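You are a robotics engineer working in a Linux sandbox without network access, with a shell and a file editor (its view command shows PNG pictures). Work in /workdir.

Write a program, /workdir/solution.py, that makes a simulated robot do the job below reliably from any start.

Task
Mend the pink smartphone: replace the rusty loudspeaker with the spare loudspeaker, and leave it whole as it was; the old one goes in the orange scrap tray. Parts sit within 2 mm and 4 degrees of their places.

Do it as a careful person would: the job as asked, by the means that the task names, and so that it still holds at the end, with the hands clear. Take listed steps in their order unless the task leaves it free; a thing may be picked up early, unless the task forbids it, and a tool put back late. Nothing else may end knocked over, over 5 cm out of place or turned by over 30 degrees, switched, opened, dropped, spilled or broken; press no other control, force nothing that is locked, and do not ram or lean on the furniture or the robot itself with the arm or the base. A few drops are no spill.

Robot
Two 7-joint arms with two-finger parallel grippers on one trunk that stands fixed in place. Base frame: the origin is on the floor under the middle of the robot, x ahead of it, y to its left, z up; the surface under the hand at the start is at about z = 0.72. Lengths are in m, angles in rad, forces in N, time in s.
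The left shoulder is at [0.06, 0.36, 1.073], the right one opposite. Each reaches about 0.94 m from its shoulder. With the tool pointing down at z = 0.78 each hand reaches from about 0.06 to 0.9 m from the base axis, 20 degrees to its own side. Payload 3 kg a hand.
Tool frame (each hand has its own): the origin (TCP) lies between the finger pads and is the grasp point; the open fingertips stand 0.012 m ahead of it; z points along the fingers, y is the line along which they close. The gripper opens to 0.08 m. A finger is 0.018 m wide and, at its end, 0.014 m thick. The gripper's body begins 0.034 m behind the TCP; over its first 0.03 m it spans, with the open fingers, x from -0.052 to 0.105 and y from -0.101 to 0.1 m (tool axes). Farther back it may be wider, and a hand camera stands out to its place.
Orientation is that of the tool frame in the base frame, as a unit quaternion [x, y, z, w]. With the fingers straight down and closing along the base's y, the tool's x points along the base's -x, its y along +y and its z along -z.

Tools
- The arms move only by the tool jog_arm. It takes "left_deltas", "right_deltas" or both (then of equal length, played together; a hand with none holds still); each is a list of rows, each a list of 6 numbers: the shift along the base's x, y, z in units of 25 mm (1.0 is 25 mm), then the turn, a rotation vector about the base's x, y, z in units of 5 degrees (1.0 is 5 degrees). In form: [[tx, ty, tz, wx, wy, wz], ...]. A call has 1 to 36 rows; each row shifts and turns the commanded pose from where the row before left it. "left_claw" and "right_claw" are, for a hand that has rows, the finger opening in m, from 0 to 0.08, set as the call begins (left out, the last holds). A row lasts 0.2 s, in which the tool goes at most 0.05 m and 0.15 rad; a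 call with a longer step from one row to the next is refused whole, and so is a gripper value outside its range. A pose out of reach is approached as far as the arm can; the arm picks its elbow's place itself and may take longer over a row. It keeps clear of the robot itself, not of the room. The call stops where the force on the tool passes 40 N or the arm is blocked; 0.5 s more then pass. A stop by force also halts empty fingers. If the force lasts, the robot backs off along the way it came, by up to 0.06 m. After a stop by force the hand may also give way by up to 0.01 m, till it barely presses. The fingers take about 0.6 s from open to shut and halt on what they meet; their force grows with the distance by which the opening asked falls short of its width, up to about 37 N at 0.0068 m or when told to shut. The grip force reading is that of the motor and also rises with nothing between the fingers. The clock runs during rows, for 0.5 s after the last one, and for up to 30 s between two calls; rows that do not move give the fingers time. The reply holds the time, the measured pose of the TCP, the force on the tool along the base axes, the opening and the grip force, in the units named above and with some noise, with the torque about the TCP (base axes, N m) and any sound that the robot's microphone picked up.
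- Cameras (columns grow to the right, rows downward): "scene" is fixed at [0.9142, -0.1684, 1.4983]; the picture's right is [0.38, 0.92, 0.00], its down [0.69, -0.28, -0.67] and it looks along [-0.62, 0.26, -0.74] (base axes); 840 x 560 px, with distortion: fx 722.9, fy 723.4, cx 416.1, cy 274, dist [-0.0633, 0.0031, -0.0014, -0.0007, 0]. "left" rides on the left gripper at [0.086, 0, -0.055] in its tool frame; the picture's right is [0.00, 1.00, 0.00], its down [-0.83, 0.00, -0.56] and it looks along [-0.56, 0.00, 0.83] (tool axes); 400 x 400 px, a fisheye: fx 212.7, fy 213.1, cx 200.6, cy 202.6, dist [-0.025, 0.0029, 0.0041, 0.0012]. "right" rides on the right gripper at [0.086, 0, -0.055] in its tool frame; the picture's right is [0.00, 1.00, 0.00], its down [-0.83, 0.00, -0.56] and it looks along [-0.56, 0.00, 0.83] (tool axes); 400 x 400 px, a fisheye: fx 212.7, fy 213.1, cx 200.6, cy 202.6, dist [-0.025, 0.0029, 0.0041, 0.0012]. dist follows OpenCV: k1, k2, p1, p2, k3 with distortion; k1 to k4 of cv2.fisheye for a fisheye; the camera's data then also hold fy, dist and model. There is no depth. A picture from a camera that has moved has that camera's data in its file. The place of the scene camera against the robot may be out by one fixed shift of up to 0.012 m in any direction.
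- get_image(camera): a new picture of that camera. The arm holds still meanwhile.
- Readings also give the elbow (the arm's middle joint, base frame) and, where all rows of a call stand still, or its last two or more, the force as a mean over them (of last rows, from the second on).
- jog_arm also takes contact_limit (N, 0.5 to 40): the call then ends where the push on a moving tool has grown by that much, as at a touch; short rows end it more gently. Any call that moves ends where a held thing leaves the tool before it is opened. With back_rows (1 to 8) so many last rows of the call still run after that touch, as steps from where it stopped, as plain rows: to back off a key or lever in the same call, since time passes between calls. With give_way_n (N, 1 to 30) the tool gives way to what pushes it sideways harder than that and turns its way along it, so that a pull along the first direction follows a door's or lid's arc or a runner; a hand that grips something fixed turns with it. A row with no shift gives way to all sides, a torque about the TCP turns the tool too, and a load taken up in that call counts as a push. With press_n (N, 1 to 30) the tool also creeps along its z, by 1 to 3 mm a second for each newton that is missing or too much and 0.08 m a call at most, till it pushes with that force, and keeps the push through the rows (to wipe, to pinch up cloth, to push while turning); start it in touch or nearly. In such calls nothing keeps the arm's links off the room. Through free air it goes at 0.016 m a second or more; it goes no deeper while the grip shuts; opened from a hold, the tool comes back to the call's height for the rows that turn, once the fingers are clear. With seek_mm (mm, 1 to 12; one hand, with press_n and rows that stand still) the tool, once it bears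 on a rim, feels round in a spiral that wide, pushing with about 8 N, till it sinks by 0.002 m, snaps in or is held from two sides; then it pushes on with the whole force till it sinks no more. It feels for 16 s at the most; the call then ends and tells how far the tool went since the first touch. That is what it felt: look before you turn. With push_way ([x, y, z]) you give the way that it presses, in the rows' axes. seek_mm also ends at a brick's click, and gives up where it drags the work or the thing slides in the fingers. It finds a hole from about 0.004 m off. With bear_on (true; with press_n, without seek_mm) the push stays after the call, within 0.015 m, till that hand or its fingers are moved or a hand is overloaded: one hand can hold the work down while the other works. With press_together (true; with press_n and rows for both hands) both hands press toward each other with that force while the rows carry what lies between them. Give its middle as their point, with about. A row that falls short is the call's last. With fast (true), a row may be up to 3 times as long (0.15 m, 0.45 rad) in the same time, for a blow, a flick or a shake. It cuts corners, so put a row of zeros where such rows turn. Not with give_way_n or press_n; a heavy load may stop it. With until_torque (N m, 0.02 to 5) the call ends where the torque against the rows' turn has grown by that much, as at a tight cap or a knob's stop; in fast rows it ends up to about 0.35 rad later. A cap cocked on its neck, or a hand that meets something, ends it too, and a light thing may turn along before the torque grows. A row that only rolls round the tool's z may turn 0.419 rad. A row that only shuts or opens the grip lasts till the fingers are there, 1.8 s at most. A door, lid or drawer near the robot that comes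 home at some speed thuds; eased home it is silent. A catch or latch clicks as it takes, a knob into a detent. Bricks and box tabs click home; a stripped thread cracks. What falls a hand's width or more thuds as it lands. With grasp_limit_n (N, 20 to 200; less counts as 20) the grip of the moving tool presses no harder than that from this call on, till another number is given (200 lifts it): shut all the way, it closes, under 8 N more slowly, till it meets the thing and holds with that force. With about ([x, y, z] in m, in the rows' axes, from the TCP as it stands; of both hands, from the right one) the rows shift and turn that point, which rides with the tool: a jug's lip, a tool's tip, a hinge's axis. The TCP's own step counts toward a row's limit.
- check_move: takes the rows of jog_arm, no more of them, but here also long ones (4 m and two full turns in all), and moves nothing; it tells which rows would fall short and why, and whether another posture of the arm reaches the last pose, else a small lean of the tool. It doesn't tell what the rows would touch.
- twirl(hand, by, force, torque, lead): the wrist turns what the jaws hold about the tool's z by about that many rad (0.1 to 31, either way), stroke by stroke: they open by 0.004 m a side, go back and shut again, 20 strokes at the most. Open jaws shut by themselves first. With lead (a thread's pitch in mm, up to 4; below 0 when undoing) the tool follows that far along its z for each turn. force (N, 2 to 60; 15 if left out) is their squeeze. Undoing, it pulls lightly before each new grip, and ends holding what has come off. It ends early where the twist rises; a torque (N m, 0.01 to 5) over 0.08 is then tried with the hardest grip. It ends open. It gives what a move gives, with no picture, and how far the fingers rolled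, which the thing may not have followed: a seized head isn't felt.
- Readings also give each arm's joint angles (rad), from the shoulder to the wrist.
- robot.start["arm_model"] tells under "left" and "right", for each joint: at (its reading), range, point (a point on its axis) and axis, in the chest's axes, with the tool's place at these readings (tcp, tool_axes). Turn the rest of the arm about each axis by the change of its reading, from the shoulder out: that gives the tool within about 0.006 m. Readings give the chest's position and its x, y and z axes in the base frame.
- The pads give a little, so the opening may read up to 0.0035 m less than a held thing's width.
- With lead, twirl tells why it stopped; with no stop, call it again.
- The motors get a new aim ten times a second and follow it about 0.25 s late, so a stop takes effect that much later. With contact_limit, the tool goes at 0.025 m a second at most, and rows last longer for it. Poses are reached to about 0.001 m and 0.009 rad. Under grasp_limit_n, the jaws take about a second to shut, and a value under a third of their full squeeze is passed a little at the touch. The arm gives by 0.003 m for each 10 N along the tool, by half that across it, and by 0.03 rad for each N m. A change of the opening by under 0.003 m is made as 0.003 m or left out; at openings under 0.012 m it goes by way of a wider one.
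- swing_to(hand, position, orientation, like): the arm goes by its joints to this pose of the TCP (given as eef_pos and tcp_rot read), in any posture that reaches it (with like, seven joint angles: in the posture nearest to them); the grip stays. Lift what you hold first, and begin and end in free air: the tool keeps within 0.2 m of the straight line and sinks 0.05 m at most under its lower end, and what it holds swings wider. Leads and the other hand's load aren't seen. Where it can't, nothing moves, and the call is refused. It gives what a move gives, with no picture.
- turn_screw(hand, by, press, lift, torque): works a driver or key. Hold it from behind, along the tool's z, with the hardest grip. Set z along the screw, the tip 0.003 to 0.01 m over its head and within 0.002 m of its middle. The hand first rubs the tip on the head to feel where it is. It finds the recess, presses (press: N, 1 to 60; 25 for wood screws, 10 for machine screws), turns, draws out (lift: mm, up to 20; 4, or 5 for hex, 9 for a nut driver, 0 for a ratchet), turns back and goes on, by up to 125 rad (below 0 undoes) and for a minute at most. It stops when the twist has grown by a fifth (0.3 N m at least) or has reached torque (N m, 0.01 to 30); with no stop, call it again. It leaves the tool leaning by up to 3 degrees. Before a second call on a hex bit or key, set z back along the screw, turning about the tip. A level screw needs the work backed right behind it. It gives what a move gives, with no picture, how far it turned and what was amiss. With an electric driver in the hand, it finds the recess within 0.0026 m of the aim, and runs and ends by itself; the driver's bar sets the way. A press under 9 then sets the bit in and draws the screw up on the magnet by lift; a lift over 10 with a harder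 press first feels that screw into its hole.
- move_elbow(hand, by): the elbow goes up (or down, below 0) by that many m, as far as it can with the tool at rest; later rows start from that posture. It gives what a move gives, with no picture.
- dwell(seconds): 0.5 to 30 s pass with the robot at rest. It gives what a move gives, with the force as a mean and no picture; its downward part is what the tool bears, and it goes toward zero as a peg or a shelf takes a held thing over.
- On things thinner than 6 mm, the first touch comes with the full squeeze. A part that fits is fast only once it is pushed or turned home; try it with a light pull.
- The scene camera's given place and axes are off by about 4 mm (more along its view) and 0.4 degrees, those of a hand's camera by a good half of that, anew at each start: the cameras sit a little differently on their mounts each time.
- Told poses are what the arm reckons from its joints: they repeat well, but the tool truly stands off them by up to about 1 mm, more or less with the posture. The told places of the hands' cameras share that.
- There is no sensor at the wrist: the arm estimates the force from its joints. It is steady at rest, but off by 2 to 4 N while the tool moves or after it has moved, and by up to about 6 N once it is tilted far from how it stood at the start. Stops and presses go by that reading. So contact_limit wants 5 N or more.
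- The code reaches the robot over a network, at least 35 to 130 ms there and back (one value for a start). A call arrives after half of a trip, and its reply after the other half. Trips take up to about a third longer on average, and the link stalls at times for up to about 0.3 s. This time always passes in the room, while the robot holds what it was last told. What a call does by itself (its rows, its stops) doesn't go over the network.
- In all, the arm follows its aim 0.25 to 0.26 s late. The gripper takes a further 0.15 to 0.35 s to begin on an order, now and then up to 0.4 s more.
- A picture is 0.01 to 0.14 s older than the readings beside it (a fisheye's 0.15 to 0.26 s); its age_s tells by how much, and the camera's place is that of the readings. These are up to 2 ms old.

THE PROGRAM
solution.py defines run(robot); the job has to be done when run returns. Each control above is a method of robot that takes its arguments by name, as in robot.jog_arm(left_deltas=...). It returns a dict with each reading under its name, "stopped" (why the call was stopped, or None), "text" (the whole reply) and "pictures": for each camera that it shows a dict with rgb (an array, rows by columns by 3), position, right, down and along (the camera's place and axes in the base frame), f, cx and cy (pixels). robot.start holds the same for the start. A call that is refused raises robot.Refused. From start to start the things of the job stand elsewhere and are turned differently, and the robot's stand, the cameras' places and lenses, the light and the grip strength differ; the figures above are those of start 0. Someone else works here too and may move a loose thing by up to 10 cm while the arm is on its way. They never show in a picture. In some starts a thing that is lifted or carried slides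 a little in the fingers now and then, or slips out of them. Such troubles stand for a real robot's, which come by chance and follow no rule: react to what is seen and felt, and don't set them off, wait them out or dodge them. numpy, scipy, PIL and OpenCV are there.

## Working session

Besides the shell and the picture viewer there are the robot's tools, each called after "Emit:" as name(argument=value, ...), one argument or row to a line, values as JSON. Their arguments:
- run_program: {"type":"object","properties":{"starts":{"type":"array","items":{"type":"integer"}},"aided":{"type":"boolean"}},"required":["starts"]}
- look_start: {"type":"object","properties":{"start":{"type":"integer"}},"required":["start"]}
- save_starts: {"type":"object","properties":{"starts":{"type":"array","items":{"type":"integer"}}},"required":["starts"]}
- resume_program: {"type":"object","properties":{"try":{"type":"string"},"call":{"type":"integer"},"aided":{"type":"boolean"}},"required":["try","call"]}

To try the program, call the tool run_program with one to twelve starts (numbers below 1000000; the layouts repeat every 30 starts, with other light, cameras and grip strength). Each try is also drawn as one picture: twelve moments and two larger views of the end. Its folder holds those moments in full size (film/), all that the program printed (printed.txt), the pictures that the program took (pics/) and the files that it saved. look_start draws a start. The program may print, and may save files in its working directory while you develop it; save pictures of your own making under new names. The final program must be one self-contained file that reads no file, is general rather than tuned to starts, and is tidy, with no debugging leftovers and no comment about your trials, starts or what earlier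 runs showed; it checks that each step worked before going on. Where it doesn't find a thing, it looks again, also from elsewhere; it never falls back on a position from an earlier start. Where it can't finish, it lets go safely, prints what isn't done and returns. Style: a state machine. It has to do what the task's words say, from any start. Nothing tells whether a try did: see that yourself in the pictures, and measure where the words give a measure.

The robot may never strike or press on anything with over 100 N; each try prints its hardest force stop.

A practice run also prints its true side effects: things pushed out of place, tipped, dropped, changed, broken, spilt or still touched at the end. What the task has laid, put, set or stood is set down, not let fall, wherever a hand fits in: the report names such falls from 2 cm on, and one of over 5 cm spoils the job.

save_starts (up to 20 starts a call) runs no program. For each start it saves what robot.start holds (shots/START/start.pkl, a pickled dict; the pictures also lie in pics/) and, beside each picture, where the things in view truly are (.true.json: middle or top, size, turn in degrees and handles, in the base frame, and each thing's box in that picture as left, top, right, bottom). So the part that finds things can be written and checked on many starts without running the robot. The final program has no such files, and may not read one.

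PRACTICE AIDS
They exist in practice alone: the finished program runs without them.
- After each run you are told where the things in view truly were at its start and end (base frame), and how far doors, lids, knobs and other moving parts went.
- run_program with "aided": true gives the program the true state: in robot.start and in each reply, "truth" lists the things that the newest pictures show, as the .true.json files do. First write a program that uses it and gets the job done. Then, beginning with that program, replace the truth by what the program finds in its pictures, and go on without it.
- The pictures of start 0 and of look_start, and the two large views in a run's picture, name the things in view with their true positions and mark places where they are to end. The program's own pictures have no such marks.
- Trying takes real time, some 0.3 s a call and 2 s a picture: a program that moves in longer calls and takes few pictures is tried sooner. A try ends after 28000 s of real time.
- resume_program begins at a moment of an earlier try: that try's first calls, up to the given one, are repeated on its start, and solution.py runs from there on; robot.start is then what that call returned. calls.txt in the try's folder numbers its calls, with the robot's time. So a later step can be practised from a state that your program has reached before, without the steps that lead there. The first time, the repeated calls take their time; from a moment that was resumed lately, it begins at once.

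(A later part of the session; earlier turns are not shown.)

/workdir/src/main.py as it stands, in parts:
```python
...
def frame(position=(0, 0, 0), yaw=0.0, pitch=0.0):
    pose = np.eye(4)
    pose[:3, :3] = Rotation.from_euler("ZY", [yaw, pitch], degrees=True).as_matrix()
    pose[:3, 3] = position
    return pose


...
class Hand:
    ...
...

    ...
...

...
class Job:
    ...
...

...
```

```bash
        ray = raised(pose, thing.top)[:3, 3] - shot.eye
        across.append(np.eye(3) - np.outer(ray, ray) / (ray @ ray))
        offsets.append(across[-1] @ shot.eye)
    top = np.linalg.solve(sum(across), sum(offsets))
    return frame((*top[:2], np.clip(top[2] - thing.top, BENCH, BENCH + 0.045)), yaw_of(poses[-1]))


def find_edges(shot, thing, pose, reach):
    """Rows of: outline point, the pixel of the edge near it, outward direction, weight."""
    eye = apply(inv(pose), shot.eye)
    steps = np.arange(-reach - 1, reach + 1.1, 0.5)
    found = [np.zeros((0, 8))]
    for face in thing.faces:
        points = face.points.copy()
        wall_in_view = ((eye - points) * face.normals).sum(1) > 0
        points[:, 2] = np.where(wall_in_view, *face.z)
        seen = shot.sees(apply(pose, points))
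        if face is thing.faces[-1]:
            seen &= ~blocked(eye, points, thing.shades)
        if not seen.any():
            continue
        points, normals = points[seen], face.normals[seen]
        pixels = shot.project(apply(pose, points))
        along = shot.project(apply(pose, points + np.cross((0, 0, MM), normals))) - pixels
        along /= norm(along, axis=1, keepdims=True)
        outward = along @ ((0, 1), (-1, 0))
        line = pixels[:, None] + steps[:, None] * outward[:, None]
        profile = sum(shot.sample(line + k * along[:, None]) for k in (-1.5, 0, 1.5)) @ face.key / 3
        fall, offsets = profile[:, :-4] - profile[:, 4:], steps[2:-2]
        peak = (fall * (1 - 0.4 * (offsets / reach) ** 2))[:, 1:-1].argmax(1) + 1
        before, at, after = (fall[np.arange(len(peak)), peak + k] for k in (-1, 0, 1))
        between = np.clip(0.5 * (after - before) / np.maximum(2 * at - before - after, 1e-3), -1, 1)
        pixels = pixels + (offsets[peak] + 0.5 * between)[:, None] * outward
        found.append(np.column_stack([points, pixels, outward, np.clip((at - 4) / 8, 0, 1)]))
    return np.vstack(found)


def misses(shot, pose, edges):
    return ((shot.project(apply(pose, edges[:, :3])) - edges[:, 3:5]) * edges[:, 5:7]).sum(1)


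LEVEL, FREE = [0, 1, 5], [0, 1, 2, 3, 4, 5]


def fit(shots, thing, pose, axes=LEVEL, reaches=(12, 6, 3), calibrate=False):
    """Move the pose along these of its own axes till its outline lies on the pictures' edges.

    Gives the pose and the share of the outline that was met. With `calibrate`, the mount
    of the shots' camera is fitted too, in place.
    """
    mount = shots[0].mount
    stiffness = np.r_[np.array([20, 20, 20, 2, 2, 2])[axes], [150] * 6 * calibrate]

    def posed(values):
        if calibrate:
            mount[:] = values[-6:]
        six = np.zeros(6)
        six[axes] = values[:len(axes)]
        return pose @ twist(six)

    def residuals(values):
        trial = posed(values)
        return np.concatenate([misses(s, trial, e) * e[:, 7] for s, e in zip(shots, edges)] + [values * stiffness])

    for reach in reaches:
        edges = [find_edges(shot, thing, pose, reach) for shot in shots]
        if sum(map(len, edges)) < 12:
            return pose, 0.0
        start = np.r_[np.zeros(len(axes)), mount[:6 * calibrate]]
        pose = posed(least_squares(residuals, start, loss="cauchy", f_scale=reach / 6, x_scale="jac", max_nfev=25).x)
    met = [(abs(misses(s, pose, e)) < 1) & (e[:, 7] > 0.5) for s, e in zip(shots, edges)]
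    return pose, np.concatenate(met).mean()


def right_way_round(shots, thing, pose):
    """The pose or its half turn, whichever puts the thing's dark spot on the darker place."""
    def brightness(candidate):
        spot = apply(candidate, np.array([[thing.dark_spot]]) * MM)
        return np.mean([shot.sample(shot.project(spot)).sum() for shot in shots if shot.sees(spot).all()] or [np.inf])
    return min((pose, pose @ frame(yaw=180)), key=brightness)


def bare_spot(shot, holder):
    """The nearest place beyond the holder's end where the cover and fingers fit on bare wood."""
    grain = 0.004
    points, colours, seen = shot.top_view(holder, 0.5, grain)
    brightness = colours.sum(-1) + 1
    tint = colours / brightness[..., None]
    x, y = np.moveaxis(apply(inv(holder), points)[..., :2], -1, 0)
    wood = np.median(tint[seen & (np.hypot(x, y) < 0.25)], axis=0)
    edges = cv2.morphologyEx(np.log(brightness), cv2.MORPH_GRADIENT, np.ones((3, 3)))
    bare = seen & (norm(tint - wood, axis=-1) < 0.08) & (edges < 0.3)
    footprint = np.ones((int(0.18 / grain), int(0.13 / grain)), np.uint8)
    fits = cv2.erode(bare.astype(np.uint8), footprint, borderValue=0) > 0
    if not fits.any():
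        raise Setback("no bare place on the bench for the cover")
    effort = np.where(fits, abs(y - 0.2) + 3 * abs(x), np.inf)
    return frame(points.reshape(-1, 3)[effort.argmin()], yaw_of(holder))


# ---------------------------------------------------------------- motion

FLIP = np.diag([-1.0, 1.0, -1.0, 1.0])
ROW_UNITS = np.array([0.025] * 3 + [np.radians(5)] * 3)
ELBOW_OUT = [-0.7, 0.85, 1.2, 2.2, -1.0, 0.8, -0.6]
CARRY_HEIGHT = BENCH + 0.046
CLEAR_HEIGHT = BENCH + 0.08

Load = namedtuple("Load", "piece in_hand origin")


class Link:
    """The robot, its latest readings, and whether a piece was last heard to be in its clips."""

    def __init__(self, robot):
        self.robot, self.readings, self.clipped = robot, dict(robot.start), False

    def call(self, control, **arguments):
        try:
            reply = getattr(self.robot, control)(**arguments)
        except self.robot.Refused as refusal:
            raise Setback(f"{control} was refused: {refusal}") from None
        self.readings.update(reply)
        for sound in re.findall(r"pop|snap", " ".join(re.findall(r"heard:.*", reply["text"]))):
            self.clipped = sound == "snap"
        return reply


class Hand:
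    """One arm. Moves start from the measured pose, so a stop leaves nothing to keep track of."""

    def __init__(self, link, name):
        self.link, self.name = link, name
        self.side = 1 if name == "left" else -1
        self.easy_yaw = -90 * self.side
        self.mount = np.zeros(6)
        self.load = None
        self.strain = 0.0
        self.parked = False

    def read(self, key):
        return self.link.readings[f"{self.name}_{key}"]

    @property
    def pose(self):
        pose = frame(self.read("eef_pos"))
        pose[:3, :3] = Rotation.from_quat(self.read("tcp_rot")).as_matrix()
        return pose @ FLIP

    @property
    def height(self):
        return self.read("eef_pos")[2]

    def grips(self, piece):
        return abs(self.read("finger_gap") - HANDLING[piece].width) < 0.004

    def angles(self, pose):
        """Yaw, pitch and roll in degrees, with the yaw taken within the wrist's range."""
        angles = Rotation.from_matrix(pose[:3, :3]).as_euler("ZYX", degrees=True)
        angles[0] = wrap(angles[0] + 60 * self.side) - 60 * self.side
        return angles

    def jog(self, rows, **options):
        """Play rows of shifts (m) and turns (rad). False if the arm was stopped."""
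        rows, stopped = (np.array(rows) / ROW_UNITS).tolist(), None
        while rows and not stopped:
            stopped = self.link.call("jog_arm", **{f"{self.name}_deltas": rows[:36]}, **options)["stopped"]
            rows = rows[36:]
        if self.load and not self.grips(self.load.piece):
            piece, self.load = self.load.piece, None
            raise Setback(f"the {piece.name} slipped out of the fingers")
        return not stopped

    def rise(self, by):
        count = int(abs(by) / 0.004) + 1
        return self.jog([[0, 0, by / count, 0, 0, 0]] * count)

    def move(self, goal, stride=0.04, rest=0, **options):
        """Go straight to a pose, at most `stride` a row. False if the arm was stopped."""
        shift = (goal - self.pose)[:3, 3]
        start, end = self.angles(self.pose), self.angles(goal)
        count = int(max(norm(shift) / stride, abs(end - start).sum() / 8)) + 1
        turns = Rotation.from_euler("ZYX", np.linspace(start, end, count + 1), degrees=True)
        rows = np.hstack([np.tile(shift / count, (count, 1)), (turns[1:] * turns[:-1].inv()).as_rotvec()])
        return self.jog(np.vstack([rows, np.zeros((rest, 6))]), **options)

    def travel(self, goal, stride=0.04):
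        """Go to a pose in free air, rising first and sinking last, and come to rest there."""
        top = max(self.height, goal[2, 3])
        for waypoint in (at_height(self.pose, top), at_height(goal, top)):
            if not near(self.pose, waypoint, 0.01, 5) and not near(goal, waypoint, 0.01, 5):
                if not self.move(waypoint, stride):
                    raise Setback(f"the {self.name} arm was stopped on its way")
        if not (self.move(goal, stride, rest=2) and near(self.pose, goal, 0.008, 4)):
            raise Setback(f"the {self.name} hand did not get to its place")

    def align(self, goal):
        """Go to a pose close by and take out what the arm falls short."""
        self.travel(goal, 0.01)
        for _ in range(2):
            if not near(self.pose, goal, 0.0004, 0.25):
                self.move(goal, rest=1)

    def lower(self, goal):
        """Go down gently. False if something was in the way."""
        self.move(goal, 0.004, rest=1, contact_limit=12)
        return self.height < goal[2, 3] + 0.0015

    def push(self, force, depth, until=lambda: False):
        """Push down in small steps till the force is reached or `until` holds."""
        free, aim, floor = self.read("force")[2], self.height, self.height - depth
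        while self.read("force")[2] - free < force and self.height > floor and not until():
            aim -= 0.0015
            if not self.rise(-0.0015):
                aim = self.height
                break
        self.strain = self.height - aim
        return self.height > floor

    def ease(self):
        """Take the force off after a push or a pull, without moving the hand."""
        strain, self.strain = self.strain, 0.0
        if abs(strain) > 0.001:
            self.rise(strain - 0.0005)

    def set_fingers(self, opening):
        self.jog(np.zeros((6, 6)), **{f"{self.name}_claw": opening})

    def swing(self, goal):
        tool = goal @ FLIP
        reply = self.link.call("swing_to", hand=self.name, position=tool[:3, 3].tolist(), like=ELBOW_OUT,
                               orientation=Rotation.from_matrix(tool[:3, :3]).as_quat().tolist())
        if reply["stopped"]:
            raise Setback(f"the {self.name} arm was stopped in a swing")

    def lift_to(self, z):
        if self.height < z - 0.005:
            self.move(at_height(self.pose, z), 0.02)

    def stand_by(self, place):
        """Wait above and beside a place, with the elbow out of the other arm's way."""
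        self.lift_to(BENCH + 0.18)
        self.parked = False
        self.swing(frame((place[0], place[1] + 0.24 * self.side, BENCH + 0.2), self.easy_yaw))

    def park(self):
        if not self.parked:
            self.lift_to(BENCH + 0.18)
            self.swing(frame((0.42, 0.5 * self.side, BENCH + 0.28), self.easy_yaw))
            self.parked = True

    def look(self):
        picture = self.link.call("get_image", camera=self.name)["pictures"][self.name]
        return Shot(picture, self.pose, self.read("finger_gap"), self.mount)

    def look_from(self, pose):
        self.travel(pose)
        return self.look()

    def holding_at(self, pose):
        """The hand's pose that puts what it holds at this pose."""
        return pose @ inv(self.load.in_hand)

    def carry_over(self, pose):
        """Bring what is held to just above a pose, level and no higher than need be."""
        for stage in (levelled(self.pose @ self.load.in_hand), pose):
            height = max(CARRY_HEIGHT, self.load.origin[2, 3] + 0.012, pose[2, 3] + 0.012)
            goal = self.holding_at(at_height(stage, height))
            if not near(self.pose, goal, 0.003, 2):
                self.travel(goal, 0.02)

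    def release(self):
        """Open just wide enough and go straight up."""
        piece, self.load = self.load.piece, None
        self.set_fingers(HANDLING[piece].width + 0.009)
        self.lift_to(CLEAR_HEIGHT)

    def set_down(self, pose):
        self.carry_over(pose)
        self.lower(self.holding_at(pose))
        self.release()


# ---------------------------------------------------------------- the job

VANTAGES = [(0.5, 0.0), (0.5, -0.22), (0.5, 0.22), (0.36, 0.0), (0.64, 0.0)]
MOST_VISITS = 5


class Job:
    def __init__(self, robot):
        self.link = Link(robot)
        self.hands = [Hand(self.link, "right"), Hand(self.link, "left")]
        self.places = {}
        self.phone = CLOSED_PHONE
        self.spot = None
        self.visits = Counter()

    def states(self):
        """Name: (action, next state, state after a setback)."""
        return {
            "find the phone": (self.find_phone, "calibrate the cameras", "find the phone"),
            "calibrate the cameras": (self.calibrate, "find room for the cover", "find the phone"),
            "find room for the cover": (self.find_room, "pull the cover off", "find room for the cover"),
            "pull the cover off": (lambda: self.pull(COVER), "lay the cover down", "pull the cover off"),
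            "lay the cover down": (self.lay_cover, "check the laid cover", "check the laid cover"),
            "check the laid cover": (self.check_cover, "find the tray", "regain the cover"),
            "regain the cover": (lambda: self.fetch(COVER), "lay the cover down", "regain the cover"),
            "find the tray": (self.find_tray, "pull the rusty loudspeaker", "find the tray"),
            "pull the rusty loudspeaker": (lambda: self.pull(RUSTY), "scrap it", "pull the rusty loudspeaker"),
            "scrap it": (self.scrap, "check the tray", "check the tray"),
            "check the tray": (self.check_tray, "fetch the spare", "regain the rusty loudspeaker"),
            "regain the rusty loudspeaker": (lambda: self.fetch(RUSTY), "scrap it", "regain the rusty loudspeaker"),
            "fetch the spare": (lambda: self.fetch_to_fit(SPARE), "fit the spare", "fetch the spare"),
            "fit the spare": (lambda: self.insert(SPARE), "press the spare home", "press the spare home"),
            "press the spare home": (lambda: self.press_home(SPARE), "fetch the cover", "fetch the spare"),
            "fetch the cover": (lambda: self.fetch_to_fit(COVER), "fit the cover", "fetch the cover"),
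            "fit the cover": (lambda: self.insert(COVER), "press the cover home", "press the cover home"),
            "press the cover home": (lambda: self.press_home(COVER), "clear the hands", "fetch the cover"),
            "clear the hands": (self.clear_hands, None, "clear the hands"),
        }

    def run(self):
        states = self.states()
        self.state = next(iter(states))
        try:
            while self.state and self.visits[self.state] < MOST_VISITS:
                action, after_success, after_setback = states[self.state]
                self.visits[self.state] += 1
                try:
                    action()
                    self.state = after_success
                except Setback as setback:
                    print(f"{self.state}: {setback}")
                    self.let_go()
                    self.state = after_setback
        finally:
            if self.state:
                print(f"Not done: '{self.state}' and the steps after it.")
                self.let_go(park=True)
            else:
                print("Done: the spare is in, the cover is on and the rusty loudspeaker lies in the tray.")

    def let_go(self, park=False):
        """Put back what is held, take the force off and lift the hands from the work."""
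        for hand in sorted(self.hands, key=lambda hand: hand.load is None):
            try:
                hand.ease()
                if hand.load and self.link.clipped:
                    hand.release()
                elif hand.load:
                    hand.set_down(hand.load.origin)
            except Setback as setback:
                print(f"letting go: {setback}")
                if hand.load:
                    hand.lower(hand.holding_at(at_height(hand.pose @ hand.load.in_hand, BENCH)))
                    hand.release()
            hand.lift_to(CLEAR_HEIGHT)
            if park:
                hand.park()

    # ------------------------------------------------------------ finding things

    @property
    def holder(self):
        return self.places[self.phone]

    def hand_for(self, piece):
        """The hand on the side of the phone's end from which this piece is worked."""
        return self.hands[int(HANDLING[piece].end * self.holder[1, 1] > 0)]

    def other(self, hand):
        return self.hands[hand is self.hands[0]]

    def bring(self, hand):
        """Have this hand, and only this one, over the work."""
        self.other(hand).park()
        if hand.parked:
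            hand.stand_by(self.places.get(self.phone, frame(VANTAGES[0] + (0,)))[:2, 3])

    def guesses(self, hand, thing):
        """Where the thing may be: its last place, around there, then anywhere on the bench."""
        views = [(place, 0.25) for place in VANTAGES]
        if thing in self.places:
            yield self.places[thing]
            views.insert(0, (self.places[thing][:2, 3], 0.17))
        for place, height in views:
            shot = hand.look_from(frame((*place, BENCH + height), hand.easy_yaw / 2))
            yield from match(shot, thing, place, height, count=2)

    def measure(self, hand, thing, pose):
        """The thing's pose from two close looks near a guess, or None if it is not there."""
        shots, hits = [], []
        for ahead in (0.0, 0.07):
            above = at_height(levelled(pose), max(CLEAR_HEIGHT, pose[2, 3] + thing.top + 0.06))
            view = facing(above @ frame(yaw=90), hand.easy_yaw) @ frame((ahead, 0, 0))
            shots.append(hand.look_from(view))
            found = match(shots[-1], thing, pose[:2, 3], 0.035)
            if not found:
                return None
            pose = found[0]
            hits.append(pose)
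        if thing.loose:
            pose, quality = fit(shots, thing, triangulate(shots, hits, thing), FREE)
            if tilt_of(pose) < (2 if thing is COVER else 9):
                pose, quality = fit(shots, thing, levelled(pose), LEVEL + [2], (3,))
            pose = at_height(pose, max(pose[2, 3], BENCH))
        else:
            pose, quality = fit(shots, thing, hits[0])
        if thing.dark_spot:
            pose = right_way_round(shots, thing, pose)
        elif not thing.loose and thing in self.places:
            pose = facing(pose, yaw_of(self.places[thing]))
        return pose if quality > 0.65 else None

    def find(self, hand, thing):
        if not hand.load and hand.read("finger_gap") < 0.075:
            hand.lift_to(CLEAR_HEIGHT)
            hand.set_fingers(0.08)
        for guess in self.guesses(hand, thing):
            pose = self.measure(hand, thing, guess)
            if pose is not None:
                self.places[thing] = pose
                return pose
        raise Setback(f"the {thing.name} is nowhere to be seen")

    def confirm(self, shot, thing, pose):
        """The pose, refined on a last look before the hand comes down on it."""
        seen, quality = fit([shot], thing, pose, reaches=(8, 4, 3))
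        if quality < 0.45 or not near(seen, pose, 0.005, 6):
            raise Setback(f"the {thing.name} is no longer where it was")
        return seen

    # ------------------------------------------------------------ states

    def find_phone(self):
        self.hands[0].park()
        self.bring(self.hands[0])
        self.calibrated = []
        for guess in self.guesses(self.hands[0], CLOSED_PHONE):
            shot = self.hands[0].look_from(frame((*guess[:2, 3], BENCH + 0.13)))
            for pose in match(shot, CLOSED_PHONE, guess[:2, 3], 0.04):
                pose, quality = fit([shot], CLOSED_PHONE, pose, FREE)
                if quality > 0.6:
                    self.places[CLOSED_PHONE] = at_height(levelled(pose), BENCH)
                    return
        raise Setback("the phone is nowhere to be seen")

    def calibrate(self):
        """Fit each camera's mount to views of the phone with the wrist turned three ways."""
        for hand in self.hands:
            self.bring(hand)
            x, y = self.holder[:2, 3]
            views = [frame((x, y, BENCH + 0.11), hand.easy_yaw * turn) for turn in (-0.8, 0, 1)]
            views.append(views[-1] @ frame((0.09, 0, -0.02)))
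            shots = [hand.look_from(view) for view in views]
            pose, quality = fit(shots, CLOSED_PHONE, self.holder, reaches=(14, 10, 6, 3, 3), calibrate=True)
            if quality < 0.85:
                hand.mount[:] = 0
                raise Setback(f"the {hand.name} camera's views of the phone do not agree")
            self.places[CLOSED_PHONE] = right_way_round(shots, CLOSED_PHONE, pose)

    def find_room(self):
        hand = self.hand_for(COVER)
        self.bring(hand)
        beyond = apply(self.holder, (0, 0.15 + 0.05 * self.visits[self.state], 0.27))
        self.spot = bare_spot(hand.look_from(frame(beyond)), self.holder)

    def take(self, hand, piece, pose):
        """Come down on a piece and close the fingers on it."""
        grip = HANDLING[piece].grip
        if abs(hand.angles(pose @ grip)[0] - hand.easy_yaw) > 150:
            grip = frame(yaw=180) @ grip
        hand.travel(raised(pose @ grip, 0.025))
        pose = self.confirm(hand.look(), piece, pose)
        hand.set_fingers(HANDLING[piece].width + 0.012)
        hand.align(raised(pose @ grip, 0.008))
        if not hand.lower(pose @ grip):
            raise Setback(f"something is in the fingers' way at the {piece.name}")
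        hand.set_fingers(0.0)
        if not hand.grips(piece):
            hand.set_fingers(HANDLING[piece].width + 0.012)
            raise Setback(f"the fingers missed the {piece.name}")
        hand.load = Load(piece, inv(grip) @ frame(inv(grip @ inv(pose @ grip) @ hand.pose @ inv(grip))[:3, 3] * (0, 1, 1)), pose)
        self.places[piece] = pose

    def pull(self, piece):
        """Pull a piece straight up out of its clips while the other hand steadies the holder."""
        handling, hand = HANDLING[piece], self.hand_for(piece)
        helper = self.other(hand)
        self.link.clipped = True
        for each in (hand, helper):
            each.stand_by(self.holder[:2, 3])
        brace = self.find(helper, self.phone) @ handling.brace
        helper.travel(at_height(brace, CLEAR_HEIGHT))
        self.confirm(helper.look(), self.phone, self.holder)
        helper.set_fingers(0.068)
        helper.align(raised(brace, 0.02))
        if not (helper.lower(raised(brace, 0.002)) and helper.push(12 + 5 * self.visits[self.state], 0.006)):
            raise Setback("the holder could not be steadied")
        self.take(hand, piece, self.holder @ handling.seat)
        seated, aim = hand.height, hand.height
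        try:
            while self.link.clipped and hand.height < seated + 0.008 and aim < seated + 0.026:
                aim += 0.002
                if not hand.rise(0.002):
                    aim = hand.height
                    break
            if self.link.clipped:
                hand.strain = hand.height - aim
                raise Setback(f"the {piece.name} did not come out of its clips")
            hand.carry_over(hand.load.origin)
        except Setback as setback:
            if self.link.clipped:
                raise
            print(f"{self.state}: {setback}")
        helper.ease()
        helper.rise(0.004)
        helper.set_fingers(0.08)
        for back, up in ((0.03, 0.02), (0.1, 0.1)):
            helper.move(frame(levelled(helper.pose)[:3, 0] * -back + (0, 0, up)) @ helper.pose, back / 3)
        helper.park()
        if piece is COVER:
            self.phone, self.places[OPEN_PHONE] = OPEN_PHONE, self.holder

    def deliver(self, hand, piece, pose):
        """Carry a piece over a pose; if it slips, note where it fell."""
        if not hand.load:
            raise Setback(f"the {piece.name} is not in the hand")
        in_hand = hand.load.in_hand
        try:
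            hand.carry_over(pose)
        finally:
            self.places[piece] = at_height(hand.pose @ in_hand, BENCH)

    def lay_cover(self):
        hand = self.hand_for(COVER)
        self.deliver(hand, COVER, self.spot)
        hand.set_down(self.spot)

    def check_cover(self):
        pose = self.find(self.hand_for(COVER), COVER)
        if tilt_of(pose) > 2 or pose[2, 3] > BENCH + 0.003 or not near(pose, self.spot, 0.03, 20):
            raise Setback("the cover does not lie in its place on the bench")

    def find_tray(self):
        hand = self.hand_for(COVER)
        self.bring(hand)
        self.find(hand, TRAY)

    def scrap(self):
        hand = self.hand_for(RUSTY)
        for _ in range(3):
            floor = raised(facing(self.places[TRAY], yaw_of(self.holder)), 0.004)
            self.deliver(hand, RUSTY, floor)
            try:
                self.places[TRAY] = self.confirm(hand.look(), TRAY, self.places[TRAY])
            except Setback:
                self.find(hand, TRAY)
            else:
                return hand.set_down(floor)
        raise Setback("the tray does not stay in one place")

    def check_tray(self):
        hand = self.hand_for(RUSTY)
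        pose = self.find(hand, RUSTY)
        try:
            tray = self.confirm(hand.look(), TRAY, self.places[TRAY])
        except Setback:
            tray = self.find(hand, TRAY)
        if (abs((inv(tray) @ pose)[:3, 3]) > (0.045, 0.035, 0.012)).any():
            raise Setback("the rusty loudspeaker is not in the tray")

    def fetch(self, piece):
        hand = self.hand_for(piece)
        self.bring(hand)
        self.link.clipped = False
        self.take(hand, piece, self.find(hand, piece))

    def fetch_to_fit(self, piece):
        hand = self.hand_for(piece)
        self.bring(hand)
        self.find(hand, self.phone)
        self.fetch(piece)

    def insert(self, piece):
        """Bring a piece over its seat, look how it and the holder lie, and push it in."""
        handling, hand = HANDLING[piece], self.hand_for(piece)
        self.deliver(hand, piece, self.holder @ handling.seat)
        shot = hand.look()
        holder = self.confirm(shot, OPEN_PHONE, self.holder)
        if piece is SPARE:
            self.places[OPEN_PHONE] = holder
        held, quality = fit([shot], piece, hand.pose @ hand.load.in_hand, FREE if piece is COVER else [1], (10, 5, 3))
        if quality < 0.5:
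            raise Setback(f"the {piece.name} has slid in the fingers")
        hand.load = hand.load._replace(in_hand=inv(hand.pose) @ held)
        seat = self.places[piece] = self.holder @ handling.seat
        hand.align(hand.holding_at(raised(seat, 0.005)))
        hand.push(30, 0.008, lambda: self.link.clipped)
        hand.ease()
        hand.release()

    def press_home(self, piece):
        """See that a piece lies in its seat and, unless it has snapped in, press it till it does."""
        handling, hand = HANDLING[piece], self.hand_for(piece)
        pose = self.find(hand, piece)
        seat = self.holder @ handling.seat
        if not near(pose, seat, 0.005, 5):
            raise Setback(f"the {piece.name} is not in its seat")
        if not self.link.clipped:
            hand.set_fingers(0.0)
        for along in (0, 0.003, -0.003):
            if self.link.clipped:
                break
            tips = facing(levelled(pose) @ frame((0, along, 0), 90), hand.easy_yaw)
            hand.align(at_height(tips, seat[2, 3] + piece.top + 0.018))
            hand.push(34, 0.008, lambda: self.link.clipped)
            hand.ease()
            hand.rise(0.01)
        if not self.link.clipped:
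            raise Setback(f"the {piece.name} did not snap in")

    def clear_hands(self):
        for hand in self.hands:
            hand.park()


def run(robot):
    Job(robot).run()
E
cat > dev/trace.py <<'E'


# ======================= dev instrumentation =======================
def _instrument():
    import sys, pickle, time, functools
    g = globals(); T = {'n': 0, 'job': None, 'truth': {}}
    np.set_printoptions(suppress=True, linewidth=200)
    def P(p):
        e = Rotation.from_matrix(p[:3, :3]).as_euler('ZYX', degrees=True)
        return f"({p[0,3]*1e3:.1f} {p[1,3]*1e3:.1f} {p[2,3]*1e3:.1f}|{e[0]:.1f} {e[1]:.1f} {e[2]:.1f})"
    NAMES = {'back cover': 'pink back cover', 'closed phone': 'pink back cover', 'scrap tray': 'orange scrap tray'}
    def tr(thing):
        for k, t in T['truth'].items():
            if k == NAMES.get(thing.name, thing.name) or (thing.name.startswith('rusty') and 'loudspeaker' in k and 'spare' not in k and 'rest' not in k):
                return f" truth {t['centre']} {t.get('yaw', 0) + 90} t{t.get('tilt')}"
        return ''
    def log(*a):
        j = T['job']; print(f"[{T['n']} {j.link.readings['time']:.0f}s]", *a)
    call = Link.call
    def call2(self, control, **kw):
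        r = call(self, control, **kw); T['n'] += 1
        for t in r.get('truth') or []:
            if 'centre' in t: T['truth'][t['name']] = t
        ex = [l[:140] for l in r['text'].split('\n') if l and not l.startswith(('left', 'right', 'chest', 'time', 'stops so far'))]
        if control != 'get_image' and ex: log('   !', control, [k for k in kw if k.endswith('deltas')], ex)
        return r
    Link.call = call2
    look = Hand.look
    def look2(self):
        s = look(self); s.n = T['n']
        pickle.dump(dict(pic=s.lens, pose=s.hand_pose, gap=self.read('finger_gap'), mount=self.mount.copy(), state=T['job'].state, truth=dict(T['truth']),
                         places={k.name: v for k, v in T['job'].places.items()}, in_hand=self.load.in_hand if self.load else None), open(f"s{T['n']:03d}.pkl", 'wb'))
        return s
    Hand.look = look2
    fit0 = g['fit']
    def fit2(shots, thing, pose, axes=LEVEL, *a, **k):
        p, q = fit0(shots, thing, pose, axes, *a, **k)
        log('  fit', thing.name, [s.n for s in shots], ''.join(map(str, axes)), P(p), 'd', P(inv(pose) @ p), f'q={q:.2f}' + tr(thing), (shots[0].mount * 1e3).round(1) if k.get('calibrate') else '')
        return p, q
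    g['fit'] = fit2
    spot0 = g['bare_spot']
    def spot2(s, h):
        p = spot0(s, h); log('  spot', P(inv(h) @ p)); return p
    g['bare_spot'] = spot2
    def wrap_hand(name):
        f = getattr(Hand, name)
        def w(self, *a, **k):
            r = f(self, *a, **k)
            goal = 'err ' + P(inv(a[0]) @ self.pose) if a and isinstance(a[0], np.ndarray) and a[0].shape == (4, 4) else ''
            log('  ', self.name, name, P(self.pose), goal, 'F', self.read('force'), 'gap', self.read('finger_gap'), r if r is not None else '', np.round(self.read('joint angles'), 1) if name in ('push', 'swing') else '')
            return r
        setattr(Hand, name, w)
    for n in g.get('TRACE', ('lower', 'push', 'ease', 'align')): wrap_hand(n)
    st = Job.states
    def states(self):
        T['job'] = self
        def named(n, f):
            def w(): log('==', n, f'cpu {time.process_time():.0f}'); return f()
            return w
        return {n: (named(n, f), a, b) for n, (f, a, b) in st(self).items()}
    Job.states = states
    run0 = g['run']
    def run2(robot):
        out = sys.stdout; sys.stdout = open('log.txt', 'w', buffering=1)
        try: run0(robot)
        finally:
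            sys.stdout = out
            print(''.join(l for l in open('log.txt') if not l.startswith('[')), end='')
    g['run'] = run2
_instrument()
E
cat > dev/build.sh <<'E'
#!/bin/sh
cd /workdir; cat src/main.py "$@" dev/trace.py > solution.py; python3 -m py_compile solution.py && echo built
E
chmod +x dev/build.sh; dev/build.sh; python3 -c "import solution"
```

```text
built
```

```bash
cd /workdir; python3 - <<'E'
s=open('src/main.py').read()
s=s.replace('''        hand.load = Load(piece, inv(grip) @ frame(inv(grip @ inv(pose @ grip) @ hand.pose @ inv(grip))[:3, 3] * (0, 1, 1)), pose)
''','''        off_centre = (grip @ inv(hand.pose) @ pose)[:3, 3] * (0, 1, 1)
        hand.load = Load(piece, inv(grip) @ frame(off_centre), pose)
''')
s=s.replace('''        self.hands[0].park()
        self.bring(self.hands[0])
        self.calibrated = []
''','''        self.bring(self.hands[0])
''')
open('src/main.py','w').write(s)
E
dev/build.sh
```

```text
built
```

Emit:
run_program(
  starts=[0],
  aided=true,
)

```text
start 0: the program ran to its end; ended at 622 s after 458 calls; force stops 0; side effects: none; picture: runs/017_start0/film.png
truly, at the start (base frame, m): spare loudspeaker middle [0.415, -0.225, 0.731], turned -69.0 degrees; pink back cover middle [0.5, -0.03, 0.758], turned -90.0 degrees; orange scrap tray top [0.47, 0.15, 0.724], turned -90.0 degrees; battery charger plug middle [0.66, -0.408, 0.805], turned -180.0 degrees; repair ticket middle [0.512, -0.295, 0.748], turned -90.0 degrees; charge key middle [0.616, -0.225, 0.742], slid to -0.0 (shut 0.0, open 0.002); battery charger cord middle [0.672, -0.336, 0.732]; black circuit board middle [0.65, 0.185, 0.721], turned 82.0 degrees; battery charger middle [0.655, -0.18, 0.732],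 turned -90.0 degrees; loudspeaker rest middle [0.415, -0.225, 0.724], turned -69.0 degrees; alcohol pump dish middle [0.8, 0.035, 0.805], slid to -0.0 (shut 0.0, open 0.004); red phone middle [0.665, 0.35, 0.724], turned 98.0 degrees; orange scrap tray middle [0.47, 0.15, 0.732], turned -90.0 degrees; gold glass back middle [0.655, 0.05, 0.728], turned -180.0 degrees; gold phone middle [0.655, 0.05, 0.723], turned -180.0 degrees; wipes box middle [0.848, 0.195, 0.761], turned 133.0 degrees
truly, at the end (base frame, m): pink back cover middle [0.5, -0.03, 0.758], turned -90.0 degrees; rusty loudspeaker middle [0.47, 0.148, 0.727], turned -89.0 degrees; orange scrap tray top [0.47, 0.15, 0.724], turned -90.0 degrees; battery charger plug middle [0.66, -0.408, 0.805], turned -180.0 degrees; repair ticket middle [0.512, -0.295, 0.748], turned -90.0 degrees; teal phone middle [0.665, 0.46, 0.724], turned 86.0 degrees; microfibre cloth middle [0.646, 0.623, 0.723], its own corners [[0.715, 0.556, 0.723], [0.711, 0.686, 0.725], [0.581, 0.687, 0.723], [0.585, 0.558, 0.723]], 100% lying open; loudspeaker rest middle [0.415, -0.225, 0.724], turned -69.0 degrees; red phone middle [0.665, 0.35, 0.724], turned 98.0 degrees; battery charger cord middle [0.672, -0.336, 0.732]; orange scrap tray middle [0.47, 0.15, 0.732], turned -90.0 degrees
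truly, parts that move: charge key slides from 0 (shut) to 2 (open) mm: -0 at the start, -0 to -0 on the way, -0 at the end; alcohol pump dish slides from 0 (shut) to 4 (open) mm: -0 at the start, -0 to -0 on the way, -0 at the end; heat dial turns from 0 (shut) to 270 (open) degrees: 0 at the start, 0 to 0 on the way, 0 at the end; flat phone battery lead turns from -10 (shut) to 170 (open) degrees: -0.1 at the start, -0.1 to -0.1 on the way, -0.1 at the end; hot plate power key slides from 0 (shut) to 2 (open) mm: -0 at the start, -0 to -0 on the way, -0 at the end; new phone battery pull tab turns from -9 (shut) to 180 (open) degrees: -9 at the start, -9 to -9 on the way, -9 at the end
fit the cover: the back cover slipped out of the fingers
press the cover home: the back cover is not in its seat
fetch the cover: the open phone is nowhere to be seen
fetch the cover: the left hand did not get to its place
fetch the cover: the left hand did not get to its place
Done: the spare is in, the cover is on and the rusty loudspeaker lies in the tray.
```

```bash
cd /workdir; cut -c1-210 runs/017_start0/log.txt
```

```text
[0 0s] == find the phone cpu 1
[7 11s]   fit closed phone [7] 012345 (499.3 -31.6 717.4|0.0 0.1 -0.1) d (5.3 1.4 -2.6|0.0 0.1 -0.1) q=1.00 truth [0.5, -0.03, 0.758] 0.0 t0 
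[7 11s] == calibrate the cameras cpu 1
[17 24s]   fit closed phone [10, 12, 14, 17] 015 (500.1 -30.2 720.0|-0.0 0.0 0.0) d (0.8 1.5 0.0|-0.0 0.0 0.0) q=0.99 truth [0.5, -0.03, 0.758] 0.0 t0 [ 1.6  1.7 -1.6 -1.3 -0.1 -0.8]
[30 47s]   fit closed phone [23, 25, 27, 30] 015 (499.4 -30.3 720.0|0.3 0.0 0.0) d (-0.8 -0.2 0.0|0.3 0.0 0.0) q=1.00 truth [0.5, -0.03, 0.758] 0.0 t0 [ 1.   0.7 -3.6  1.1  4.4 -6.5]
[30 47s] == find room for the cover cpu 2
[33 52s]   spot (0.0 320.0 0.0|0.0 0.0 0.0)
[33 52s] == pull the cover off cpu 2
[40 64s]   fit closed phone [38, 40] 015 (500.0 -30.0 720.0|0.0 0.0 0.0) d (0.6 0.3 0.0|0.0 0.0 0.0) q=0.98 truth [0.5, -0.03, 0.758] 0.0 t0 
[43 67s]   fit closed phone [43] 015 (500.0 -29.7 720.0|0.2 0.0 0.0) d (-0.0 0.3 0.0|0.2 0.0 0.0) q=0.91 truth [0.5, -0.03, 0.758] 0.0 t0 
[45 71s]    right align (499.9 -98.1 768.5|90.1 -20.0 -0.0) err (-0.1 0.2 0.0|0.0 -0.0 0.0) F [-0.2, 0.8, -0.1] gap 0.0679  
[46 73s]    right lower (499.9 -97.6 750.6|89.6 -20.0 -0.0) err (0.4 0.2 -0.0|-0.4 0.0 -0.2) F [0.4, 0.6, 1.9] gap 0.0679 True 
[53 78s]    right push (499.8 -97.8 748.8|89.6 -20.0 -0.0)  F [-3.7, -3.5, 19.8] gap 0.0679 True [-0.9  1.4  1.1  2.2 -1.6  0.8 -0.3]
[56 82s]   fit back cover [56] 015 (499.7 -30.3 754.0|0.2 0.0 0.0) d (-0.3 -0.3 0.0|0.2 0.0 0.0) q=0.99 truth [0.5, -0.03, 0.758] 0.0 t0 
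[60 87s]    left align (499.9 -27.8 776.1|-89.8 -19.9 0.1) err (-0.6 0.2 -0.2|-0.0 0.1 0.1) F [-1.2, -0.3, -1.6] gap 0.072  
[61 88s]    left lower (499.9 -28.2 768.6|-89.8 -19.9 0.1) err (-0.1 0.2 0.1|-0.0 0.1 0.1) F [0.6, 1.4, -2.0] gap 0.072 True 
[66 94s]    ! jog_arm ['left_deltas'] ['heard: pop']
[68 96s]    right ease (499.8 -97.8 748.8|89.6 -20.0 -0.0)  F [-1.2, 0.2, 1.5] gap 0.0679  
[74 107s] == lay the cover down cpu 2
[76 115s]    left lower (498.5 290.9 734.6|-89.7 -20.0 0.1) err (1.0 0.7 -0.4|0.0 -0.0 0.1) F [-1.5, -0.6, 1.7] gap 0.0595 True 
[78 118s] == check the laid cover cpu 2
[83 124s]   fit back cover [81, 83] 012345 (498.3 288.1 719.8|0.6 -0.3 0.0) d (0.5 -0.7 -0.4|0.6 -0.3 0.0) q=0.99 truth [0.499, 0.289, 0.724] 0.0 t0 
[83 124s]   fit back cover [81, 83] 0152 (498.3 288.2 719.7|0.6 0.0 0.0) d (0.0 0.0 -0.0|-0.0 0.0 0.0) q=0.99 truth [0.499, 0.289, 0.724] 0.0 t0 
[83 124s] == find the tray cpu 3
[91 134s]   fit scrap tray [89, 91] 015 (469.6 149.3 720.0|-179.8 0.0 0.0) d (2.0 -0.8 0.0|4.2 0.0 0.0) q=0.95 truth [0.47, 0.15, 0.732] 0.0 t0 
[91 134s] == pull the rusty loudspeaker cpu 3
[99 147s]   fit open phone [97, 99] 015 (499.5 -30.2 720.0|0.2 0.0 0.0) d (-0.5 -3.3 0.0|0.2 0.0 0.0) q=0.89 
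[102 151s]   fit open phone [102] 015 (499.8 -30.5 720.0|0.4 0.0 0.0) d (0.3 -0.3 0.0|0.2 0.0 0.0) q=1.00 
[106 157s]    left align (499.5 12.4 768.6|-89.9 -20.0 0.1) err (-0.6 0.1 0.3|-0.1 0.0 0.0) F [-1.3, -0.1, -3.2] gap 0.0679  
[107 158s]    left lower (499.4 11.4 750.8|-89.4 -20.0 -0.0) err (0.4 0.0 0.2|0.3 0.0 0.1) F [-0.7, 0.7, -1.9] gap 0.0679 True 
[113 163s]    left push (499.7 11.3 748.7|-89.4 -20.0 -0.0)  F [-4.4, 3.9, 16.8] gap 0.0682 True [-0.2  0.9  0.7  2.2 -1.   0.2 -0.4]
[116 168s]   fit rusty loudspeaker [116] 015 (499.9 -79.7 754.0|-0.2 0.0 0.0) d (0.2 0.6 0.0|-0.4 0.0 0.0) q=1.00 truth [0.5, -0.08, 0.757] 0.0 t0 
[120 173s]    right align (500.4 -79.4 776.8|89.6 -0.1 0.1) err (0.3 -0.5 0.3|-0.2 -0.1 0.1) F [-0.8, 0.7, -0.1] gap 0.0619  
[121 175s]    right lower (499.3 -79.9 768.9|89.6 -0.1 0.1) err (-0.2 0.6 0.4|-0.2 -0.1 0.1) F [0.9, 0.7, 1.4] gap 0.0619 True 
[125 179s]    ! jog_arm ['right_deltas'] ['heard: pop']
[127 181s]    left ease (499.9 11.5 748.7|-89.4 -20.0 -0.0)  F [-1.4, 0.6, 1.3] gap 0.0682  
[133 191s] == scrap it cpu 4
[135 195s]   fit scrap tray [135] 015 (470.4 150.8 720.0|-179.9 0.0 0.0) d (-0.7 -1.5 0.0|-0.1 0.0 0.0) q=0.78 truth [0.47, 0.15, 0.732] 0.0 t0 
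[136 198s]    right lower (470.0 148.2 739.2|90.6 0.2 0.2) err (-0.6 -0.4 0.3|0.4 0.2 0.2) F [-1.3, -0.6, 0.7] gap 0.0487 True 
[138 201s] == check the tray cpu 4
[143 206s]   fit rusty loudspeaker [141, 143] 012345 (475.9 142.1 749.1|-1.5 -8.5 -30.9) d (-4.2 1.5 5.6|-1.5 -8.5 -30.9) q=0.33 truth [0.47, 0.148, 0.727] 1.0 t0 
[151 219s]   fit rusty loudspeaker [149, 151] 012345 (470.1 147.4 723.1|1.0 -0.5 -5.0) d (-12.9 6.4 -17.1|1.0 -0.5 -5.0) q=0.88 truth [0.47, 0.148, 0.727] 1.0 t0 
[151 219s]   fit rusty loudspeaker [149, 151] 0152 (470.2 147.8 723.4|0.8 0.0 0.0) d (0.0 0.4 0.2|-0.2 0.0 0.0) q=0.87 truth [0.47, 0.148, 0.727] 1.0 t0 
[152 219s]   fit scrap tray [152] 015 (470.1 149.7 720.0|-179.9 0.0 0.0) d (0.2 1.1 0.0|-0.0 0.0 0.0) q=1.00 truth [0.47, 0.15, 0.732] 0.0 t0 
[152 219s] == fetch the spare cpu 10
[157 224s]   fit open phone [155, 157] 015 (500.1 -30.1 720.0|-0.1 0.0 0.0) d (0.5 0.1 0.0|-0.1 0.0 0.0) q=0.99 
[165 238s]   fit spare loudspeaker [163, 165] 012345 (469.6 149.6 721.6|1.6 2.8 10.2) d (0.2 0.4 1.3|1.6 2.8 10.2) q=0.63 truth [0.415, -0.225, 0.731] 21.0 t0 
[170 249s]   fit spare loudspeaker [167, 170] 012345 (523.0 -94.8 745.2|-91.6 7.1 -78.2) d (2.5 -7.2 19.0|4.4 7.1 -78.2) q=0.32 truth [0.415, -0.225, 0.731] 21.0 t0 
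[178 265s]   fit spare loudspeaker [176, 178] 012345 (414.4 -224.3 726.5|20.7 -1.4 6.2) d (0.0 1.1 0.3|-3.3 -1.4 6.2) q=0.96 truth [0.415, -0.225, 0.731] 21.0 t0 
[178 265s]   fit spare loudspeaker [176, 178] 0152 (414.4 -224.9 726.9|20.8 0.0 0.0) d (-0.1 -0.6 0.4|0.1 0.0 0.0) q=0.94 truth [0.415, -0.225, 0.731] 21.0 t0 
[181 268s]   fit spare loudspeaker [181] 015 (414.3 -224.6 726.9|21.9 0.0 0.0) d (-0.0 0.3 0.0|1.1 0.0 0.0) q=0.86 truth [0.415, -0.225, 0.731] 21.0 t0 
[185 274s]    right align (415.0 -224.4 749.7|112.0 0.0 0.0) err (-0.1 -0.7 0.3|0.1 0.0 0.0) F [-0.2, 2.1, -0.6] gap 0.0619  
[186 275s]    right lower (413.7 -224.6 741.3|112.0 0.0 0.0) err (0.2 0.6 -0.1|0.1 0.0 0.0) F [-0.2, 2.5, 2.0] gap 0.0619 True 
[187 277s] == fit the spare cpu 22
[190 282s]   fit open phone [190] 015 (499.6 -29.8 720.0|0.1 0.0 0.0) d (-0.5 0.3 0.0|0.2 0.0 0.0) q=1.00 
[190 282s]   fit spare loudspeaker [190] 1 (499.9 -79.3 766.5|-0.4 0.2 0.1) d (0.0 0.8 0.0|-0.0 0.0 -0.0) q=0.80 truth [0.5, -0.081, 0.771] -1.0 t0 
[193 285s]    right align (500.4 -81.5 774.0|90.2 -0.6 0.2) err (-1.0 -0.7 0.5|0.0 -0.6 0.2) F [-1.2, 3.2, -1.3] gap 0.049  
[205 294s]    right push (499.9 -80.2 768.1|90.4 -0.2 -0.0)  F [-4.1, -1.7, 29.5] gap 0.049 True [-0.7  1.3  1.2  2.2 -1.5  1.1 -0.2]
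[206 295s]    right ease (499.8 -80.4 768.2|90.3 -0.5 -0.0)  F [1.8, 3.9, 2.4] gap 0.049  
[208 298s] == press the spare home cpu 22
[213 303s]   fit spare loudspeaker [211, 213] 012345 (500.1 -79.7 755.4|0.7 2.5 5.2) d (-0.3 -0.1 1.4|0.7 2.5 5.2) q=0.92 truth [0.5, -0.08, 0.758] 0.0 t0 
[213 303s]   fit spare loudspeaker [211, 213] 0152 (500.2 -80.2 755.8|0.3 0.0 0.0) d (0.1 -0.5 0.4|-0.5 0.0 0.0) q=0.92 truth [0.5, -0.08, 0.758] 0.0 t0 
[218 312s]    right align (500.1 -80.4 777.2|90.2 0.1 0.2) err (-0.2 0.1 -0.3|-0.1 0.1 0.2) F [-0.2, 0.5, -0.4] gap 0.0  
[225 317s]    ! jog_arm ['right_deltas'] ['heard: snap']
[225 317s]    right push (499.9 -80.7 771.8|90.3 0.1 0.2)  F [-4.5, -3.7, 11.9] gap 0.0 True [-0.7  1.3  1.2  2.2 -1.5  1.2 -0.2]
[226 318s]    right ease (499.8 -80.7 771.9|90.3 0.1 0.2)  F [-1.8, 0.3, 1.7] gap 0.0  
[227 319s] == fetch the cover cpu 22
[235 333s]   fit open phone [233, 235] 015 (499.3 -31.3 720.0|0.2 0.0 0.0) d (-0.3 -4.5 0.0|0.2 0.0 0.0) q=0.99 
[240 339s]   fit back cover [238, 240] 012345 (498.4 288.7 719.6|0.6 -0.7 -0.0) d (0.1 -0.9 -0.4|0.6 -0.7 -0.0) q=0.99 truth [0.499, 0.289, 0.724] 0.0 t0 
[240 339s]   fit back cover [238, 240] 0152 (498.4 288.6 719.5|0.6 0.0 0.0) d (-0.0 -0.0 -0.0|-0.0 0.0 0.0) q=0.99 truth [0.499, 0.289, 0.724] 0.0 t0 
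[243 342s]   fit back cover [243] 015 (498.3 289.0 720.0|0.6 0.0 0.0) d (-0.1 0.4 0.0|-0.0 0.0 0.0) q=0.99 truth [0.499, 0.289, 0.724] 0.0 t0 
[247 347s]    left align (498.7 291.1 741.8|-89.5 -20.1 -0.0) err (-0.3 0.4 -0.6|-0.1 -0.1 -0.1) F [-1.7, 1.4, -2.9] gap 0.072  
[248 349s]    left lower (497.8 290.9 735.4|-89.1 -19.7 0.2) err (0.4 -0.5 0.8|0.2 0.3 0.3) F [-0.2, 1.0, -3.4] gap 0.072 True 
[249 351s] == fit the cover cpu 23
[251 356s]    ! jog_arm ['left_deltas'] ['stopped in row 16 (left hand): the held thing left the tool; the commanded pose is now the measured one']
fit the cover: the back cover slipped out of the fingers
[251 356s]    right ease (420.5 -499.8 999.6|90.0 0.0 0.2)  F [0.5, 0.8, -2.3] gap 0.0  
[251 356s]    left ease (499.0 -4.7 780.5|-89.9 -20.1 -0.1)  F [-0.9, 0.1, -2.8] gap 0.0434  
[252 357s] == press the cover home cpu 23
[258 363s]   fit back cover [255, 258] 012345 (499.3 22.4 754.3|0.1 -0.7 -4.5) d (0.3 2.0 2.8|0.1 -0.7 -4.5) q=1.00 truth [0.5, 0.023, 0.758] 0.0 t4 
press the cover home: the back cover is not in its seat
[258 363s]    right ease (420.1 -500.4 999.7|89.8 -0.1 0.1)  F [0.2, 1.1, -0.6] gap 0.0  
[258 363s]    left ease (499.0 -47.5 823.8|-90.0 0.2 0.3)  F [0.7, -0.1, -2.0] gap 0.0799  
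[258 363s] == fetch the cover cpu 24
fetch the cover: the open phone is nowhere to be seen
[310 435s]    right ease (420.4 -500.0 999.7|90.0 0.0 0.2)  F [0.6, 1.4, -0.1] gap 0.0  
[310 435s]    left ease (635.7 -201.5 816.9|-114.0 -0.2 0.1)  F [-0.3, 0.1, -1.0] gap 0.0799  
[310 435s] == fetch the cover cpu 29
fetch the cover: the left hand did not get to its place
[356 497s]    right ease (420.3 -500.2 999.6|90.0 0.0 0.2)  F [-0.5, 3.0, -0.2] gap 0.0  
[356 497s]    left ease (642.0 -196.9 815.2|-103.4 0.0 0.2)  F [0.2, 1.2, -1.2] gap 0.0799  
[356 497s] == fetch the cover cpu 32
fetch the cover: the left hand did not get to its place
[407 566s]    right ease (420.7 -499.9 999.6|90.0 0.0 0.2)  F [0.2, 0.4, -1.0] gap 0.0  
[407 566s]    left ease (641.5 -197.2 815.2|-103.9 -0.1 -0.1)  F [0.2, 0.7, -1.8] gap 0.0799  
[407 566s] == fetch the cover cpu 36
[417 577s]   fit open phone [415, 417] 015 (499.4 -30.8 720.0|0.2 0.0 0.0) d (0.1 0.5 0.0|0.2 0.0 0.0) q=0.91 
[421 581s]   fit back cover [419, 421] 012345 (499.2 21.8 754.2|0.1 -0.6 -4.1) d (-0.1 -0.6 -1.8|0.1 -0.6 -4.1) q=0.99 truth [0.5, 0.023, 0.758] 0.0 t4 
[424 584s]   fit back cover [424] 015 (499.1 21.9 754.2|0.0 -0.6 -4.1) d (-0.1 0.0 0.0|-0.1 0.0 -0.0) q=0.87 truth [0.5, 0.023, 0.758] 0.0 t4 
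[428 589s]    left align (498.7 24.9 776.4|-90.4 -24.2 0.5) err (-0.1 -0.2 -0.1|-0.1 -0.2 -0.2) F [-2.1, -0.2, -3.3] gap 0.072  
[429 590s]    left lower (498.8 24.8 769.2|-90.5 -23.7 0.7) err (0.4 -0.1 0.6|-0.2 0.3 -0.1) F [-1.7, -0.2, -3.0] gap 0.072 True 
[430 593s] == fit the cover cpu 37
[433 595s]   fit open phone [433] 015 (498.6 -31.4 720.0|-0.2 0.0 0.0) d (-0.8 -0.7 0.0|-0.4 0.0 0.0) q=1.00 
[433 595s]   fit back cover [433] 012345 (499.8 -30.0 766.9|0.9 0.3 -0.4) d (-0.3 0.4 0.5|0.4 0.4 -0.4) q=1.00 truth [0.5, -0.03, 0.771] 1.0 t0 
[436 598s]    left align (499.4 -29.5 773.7|-90.2 -19.4 0.4) err (0.1 -0.2 -0.3|0.1 0.2 -0.0) F [-1.1, 0.4, -2.5] gap 0.0595  
[447 607s]    ! jog_arm ['left_deltas'] ['heard: snap']
[447 607s]    left push (499.5 -29.0 768.6|-90.2 -19.4 0.4)  F [-9.6, 7.1, 27.0] gap 0.0595 True [ 0.1  0.7  0.5  2.2 -0.4  0.2 -0.8]
[448 608s]    left ease (499.4 -29.0 768.6|-90.2 -19.4 0.4)  F [-1.5, 0.0, -0.9] gap 0.0595  
[450 611s] == press the cover home cpu 38
[456 617s]   fit back cover [454, 456] 012345 (499.1 -31.3 753.5|0.3 0.1 -0.1) d (-0.3 -2.5 -2.5|0.3 0.1 -0.1) q=0.98 truth [0.5, -0.03, 0.758] 0.0 t0 
[456 617s]   fit back cover [454, 456] 0152 (499.1 -31.3 753.5|0.3 0.0 0.0) d (-0.0 -0.0 0.0|-0.0 0.0 0.0) q=0.99 truth [0.5, -0.03, 0.758] 0.0 t0 
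[456 617s] == clear the hands cpu 38
Done: the spare is in, the cover is on and the rusty loudspeaker lies in the tray.
```

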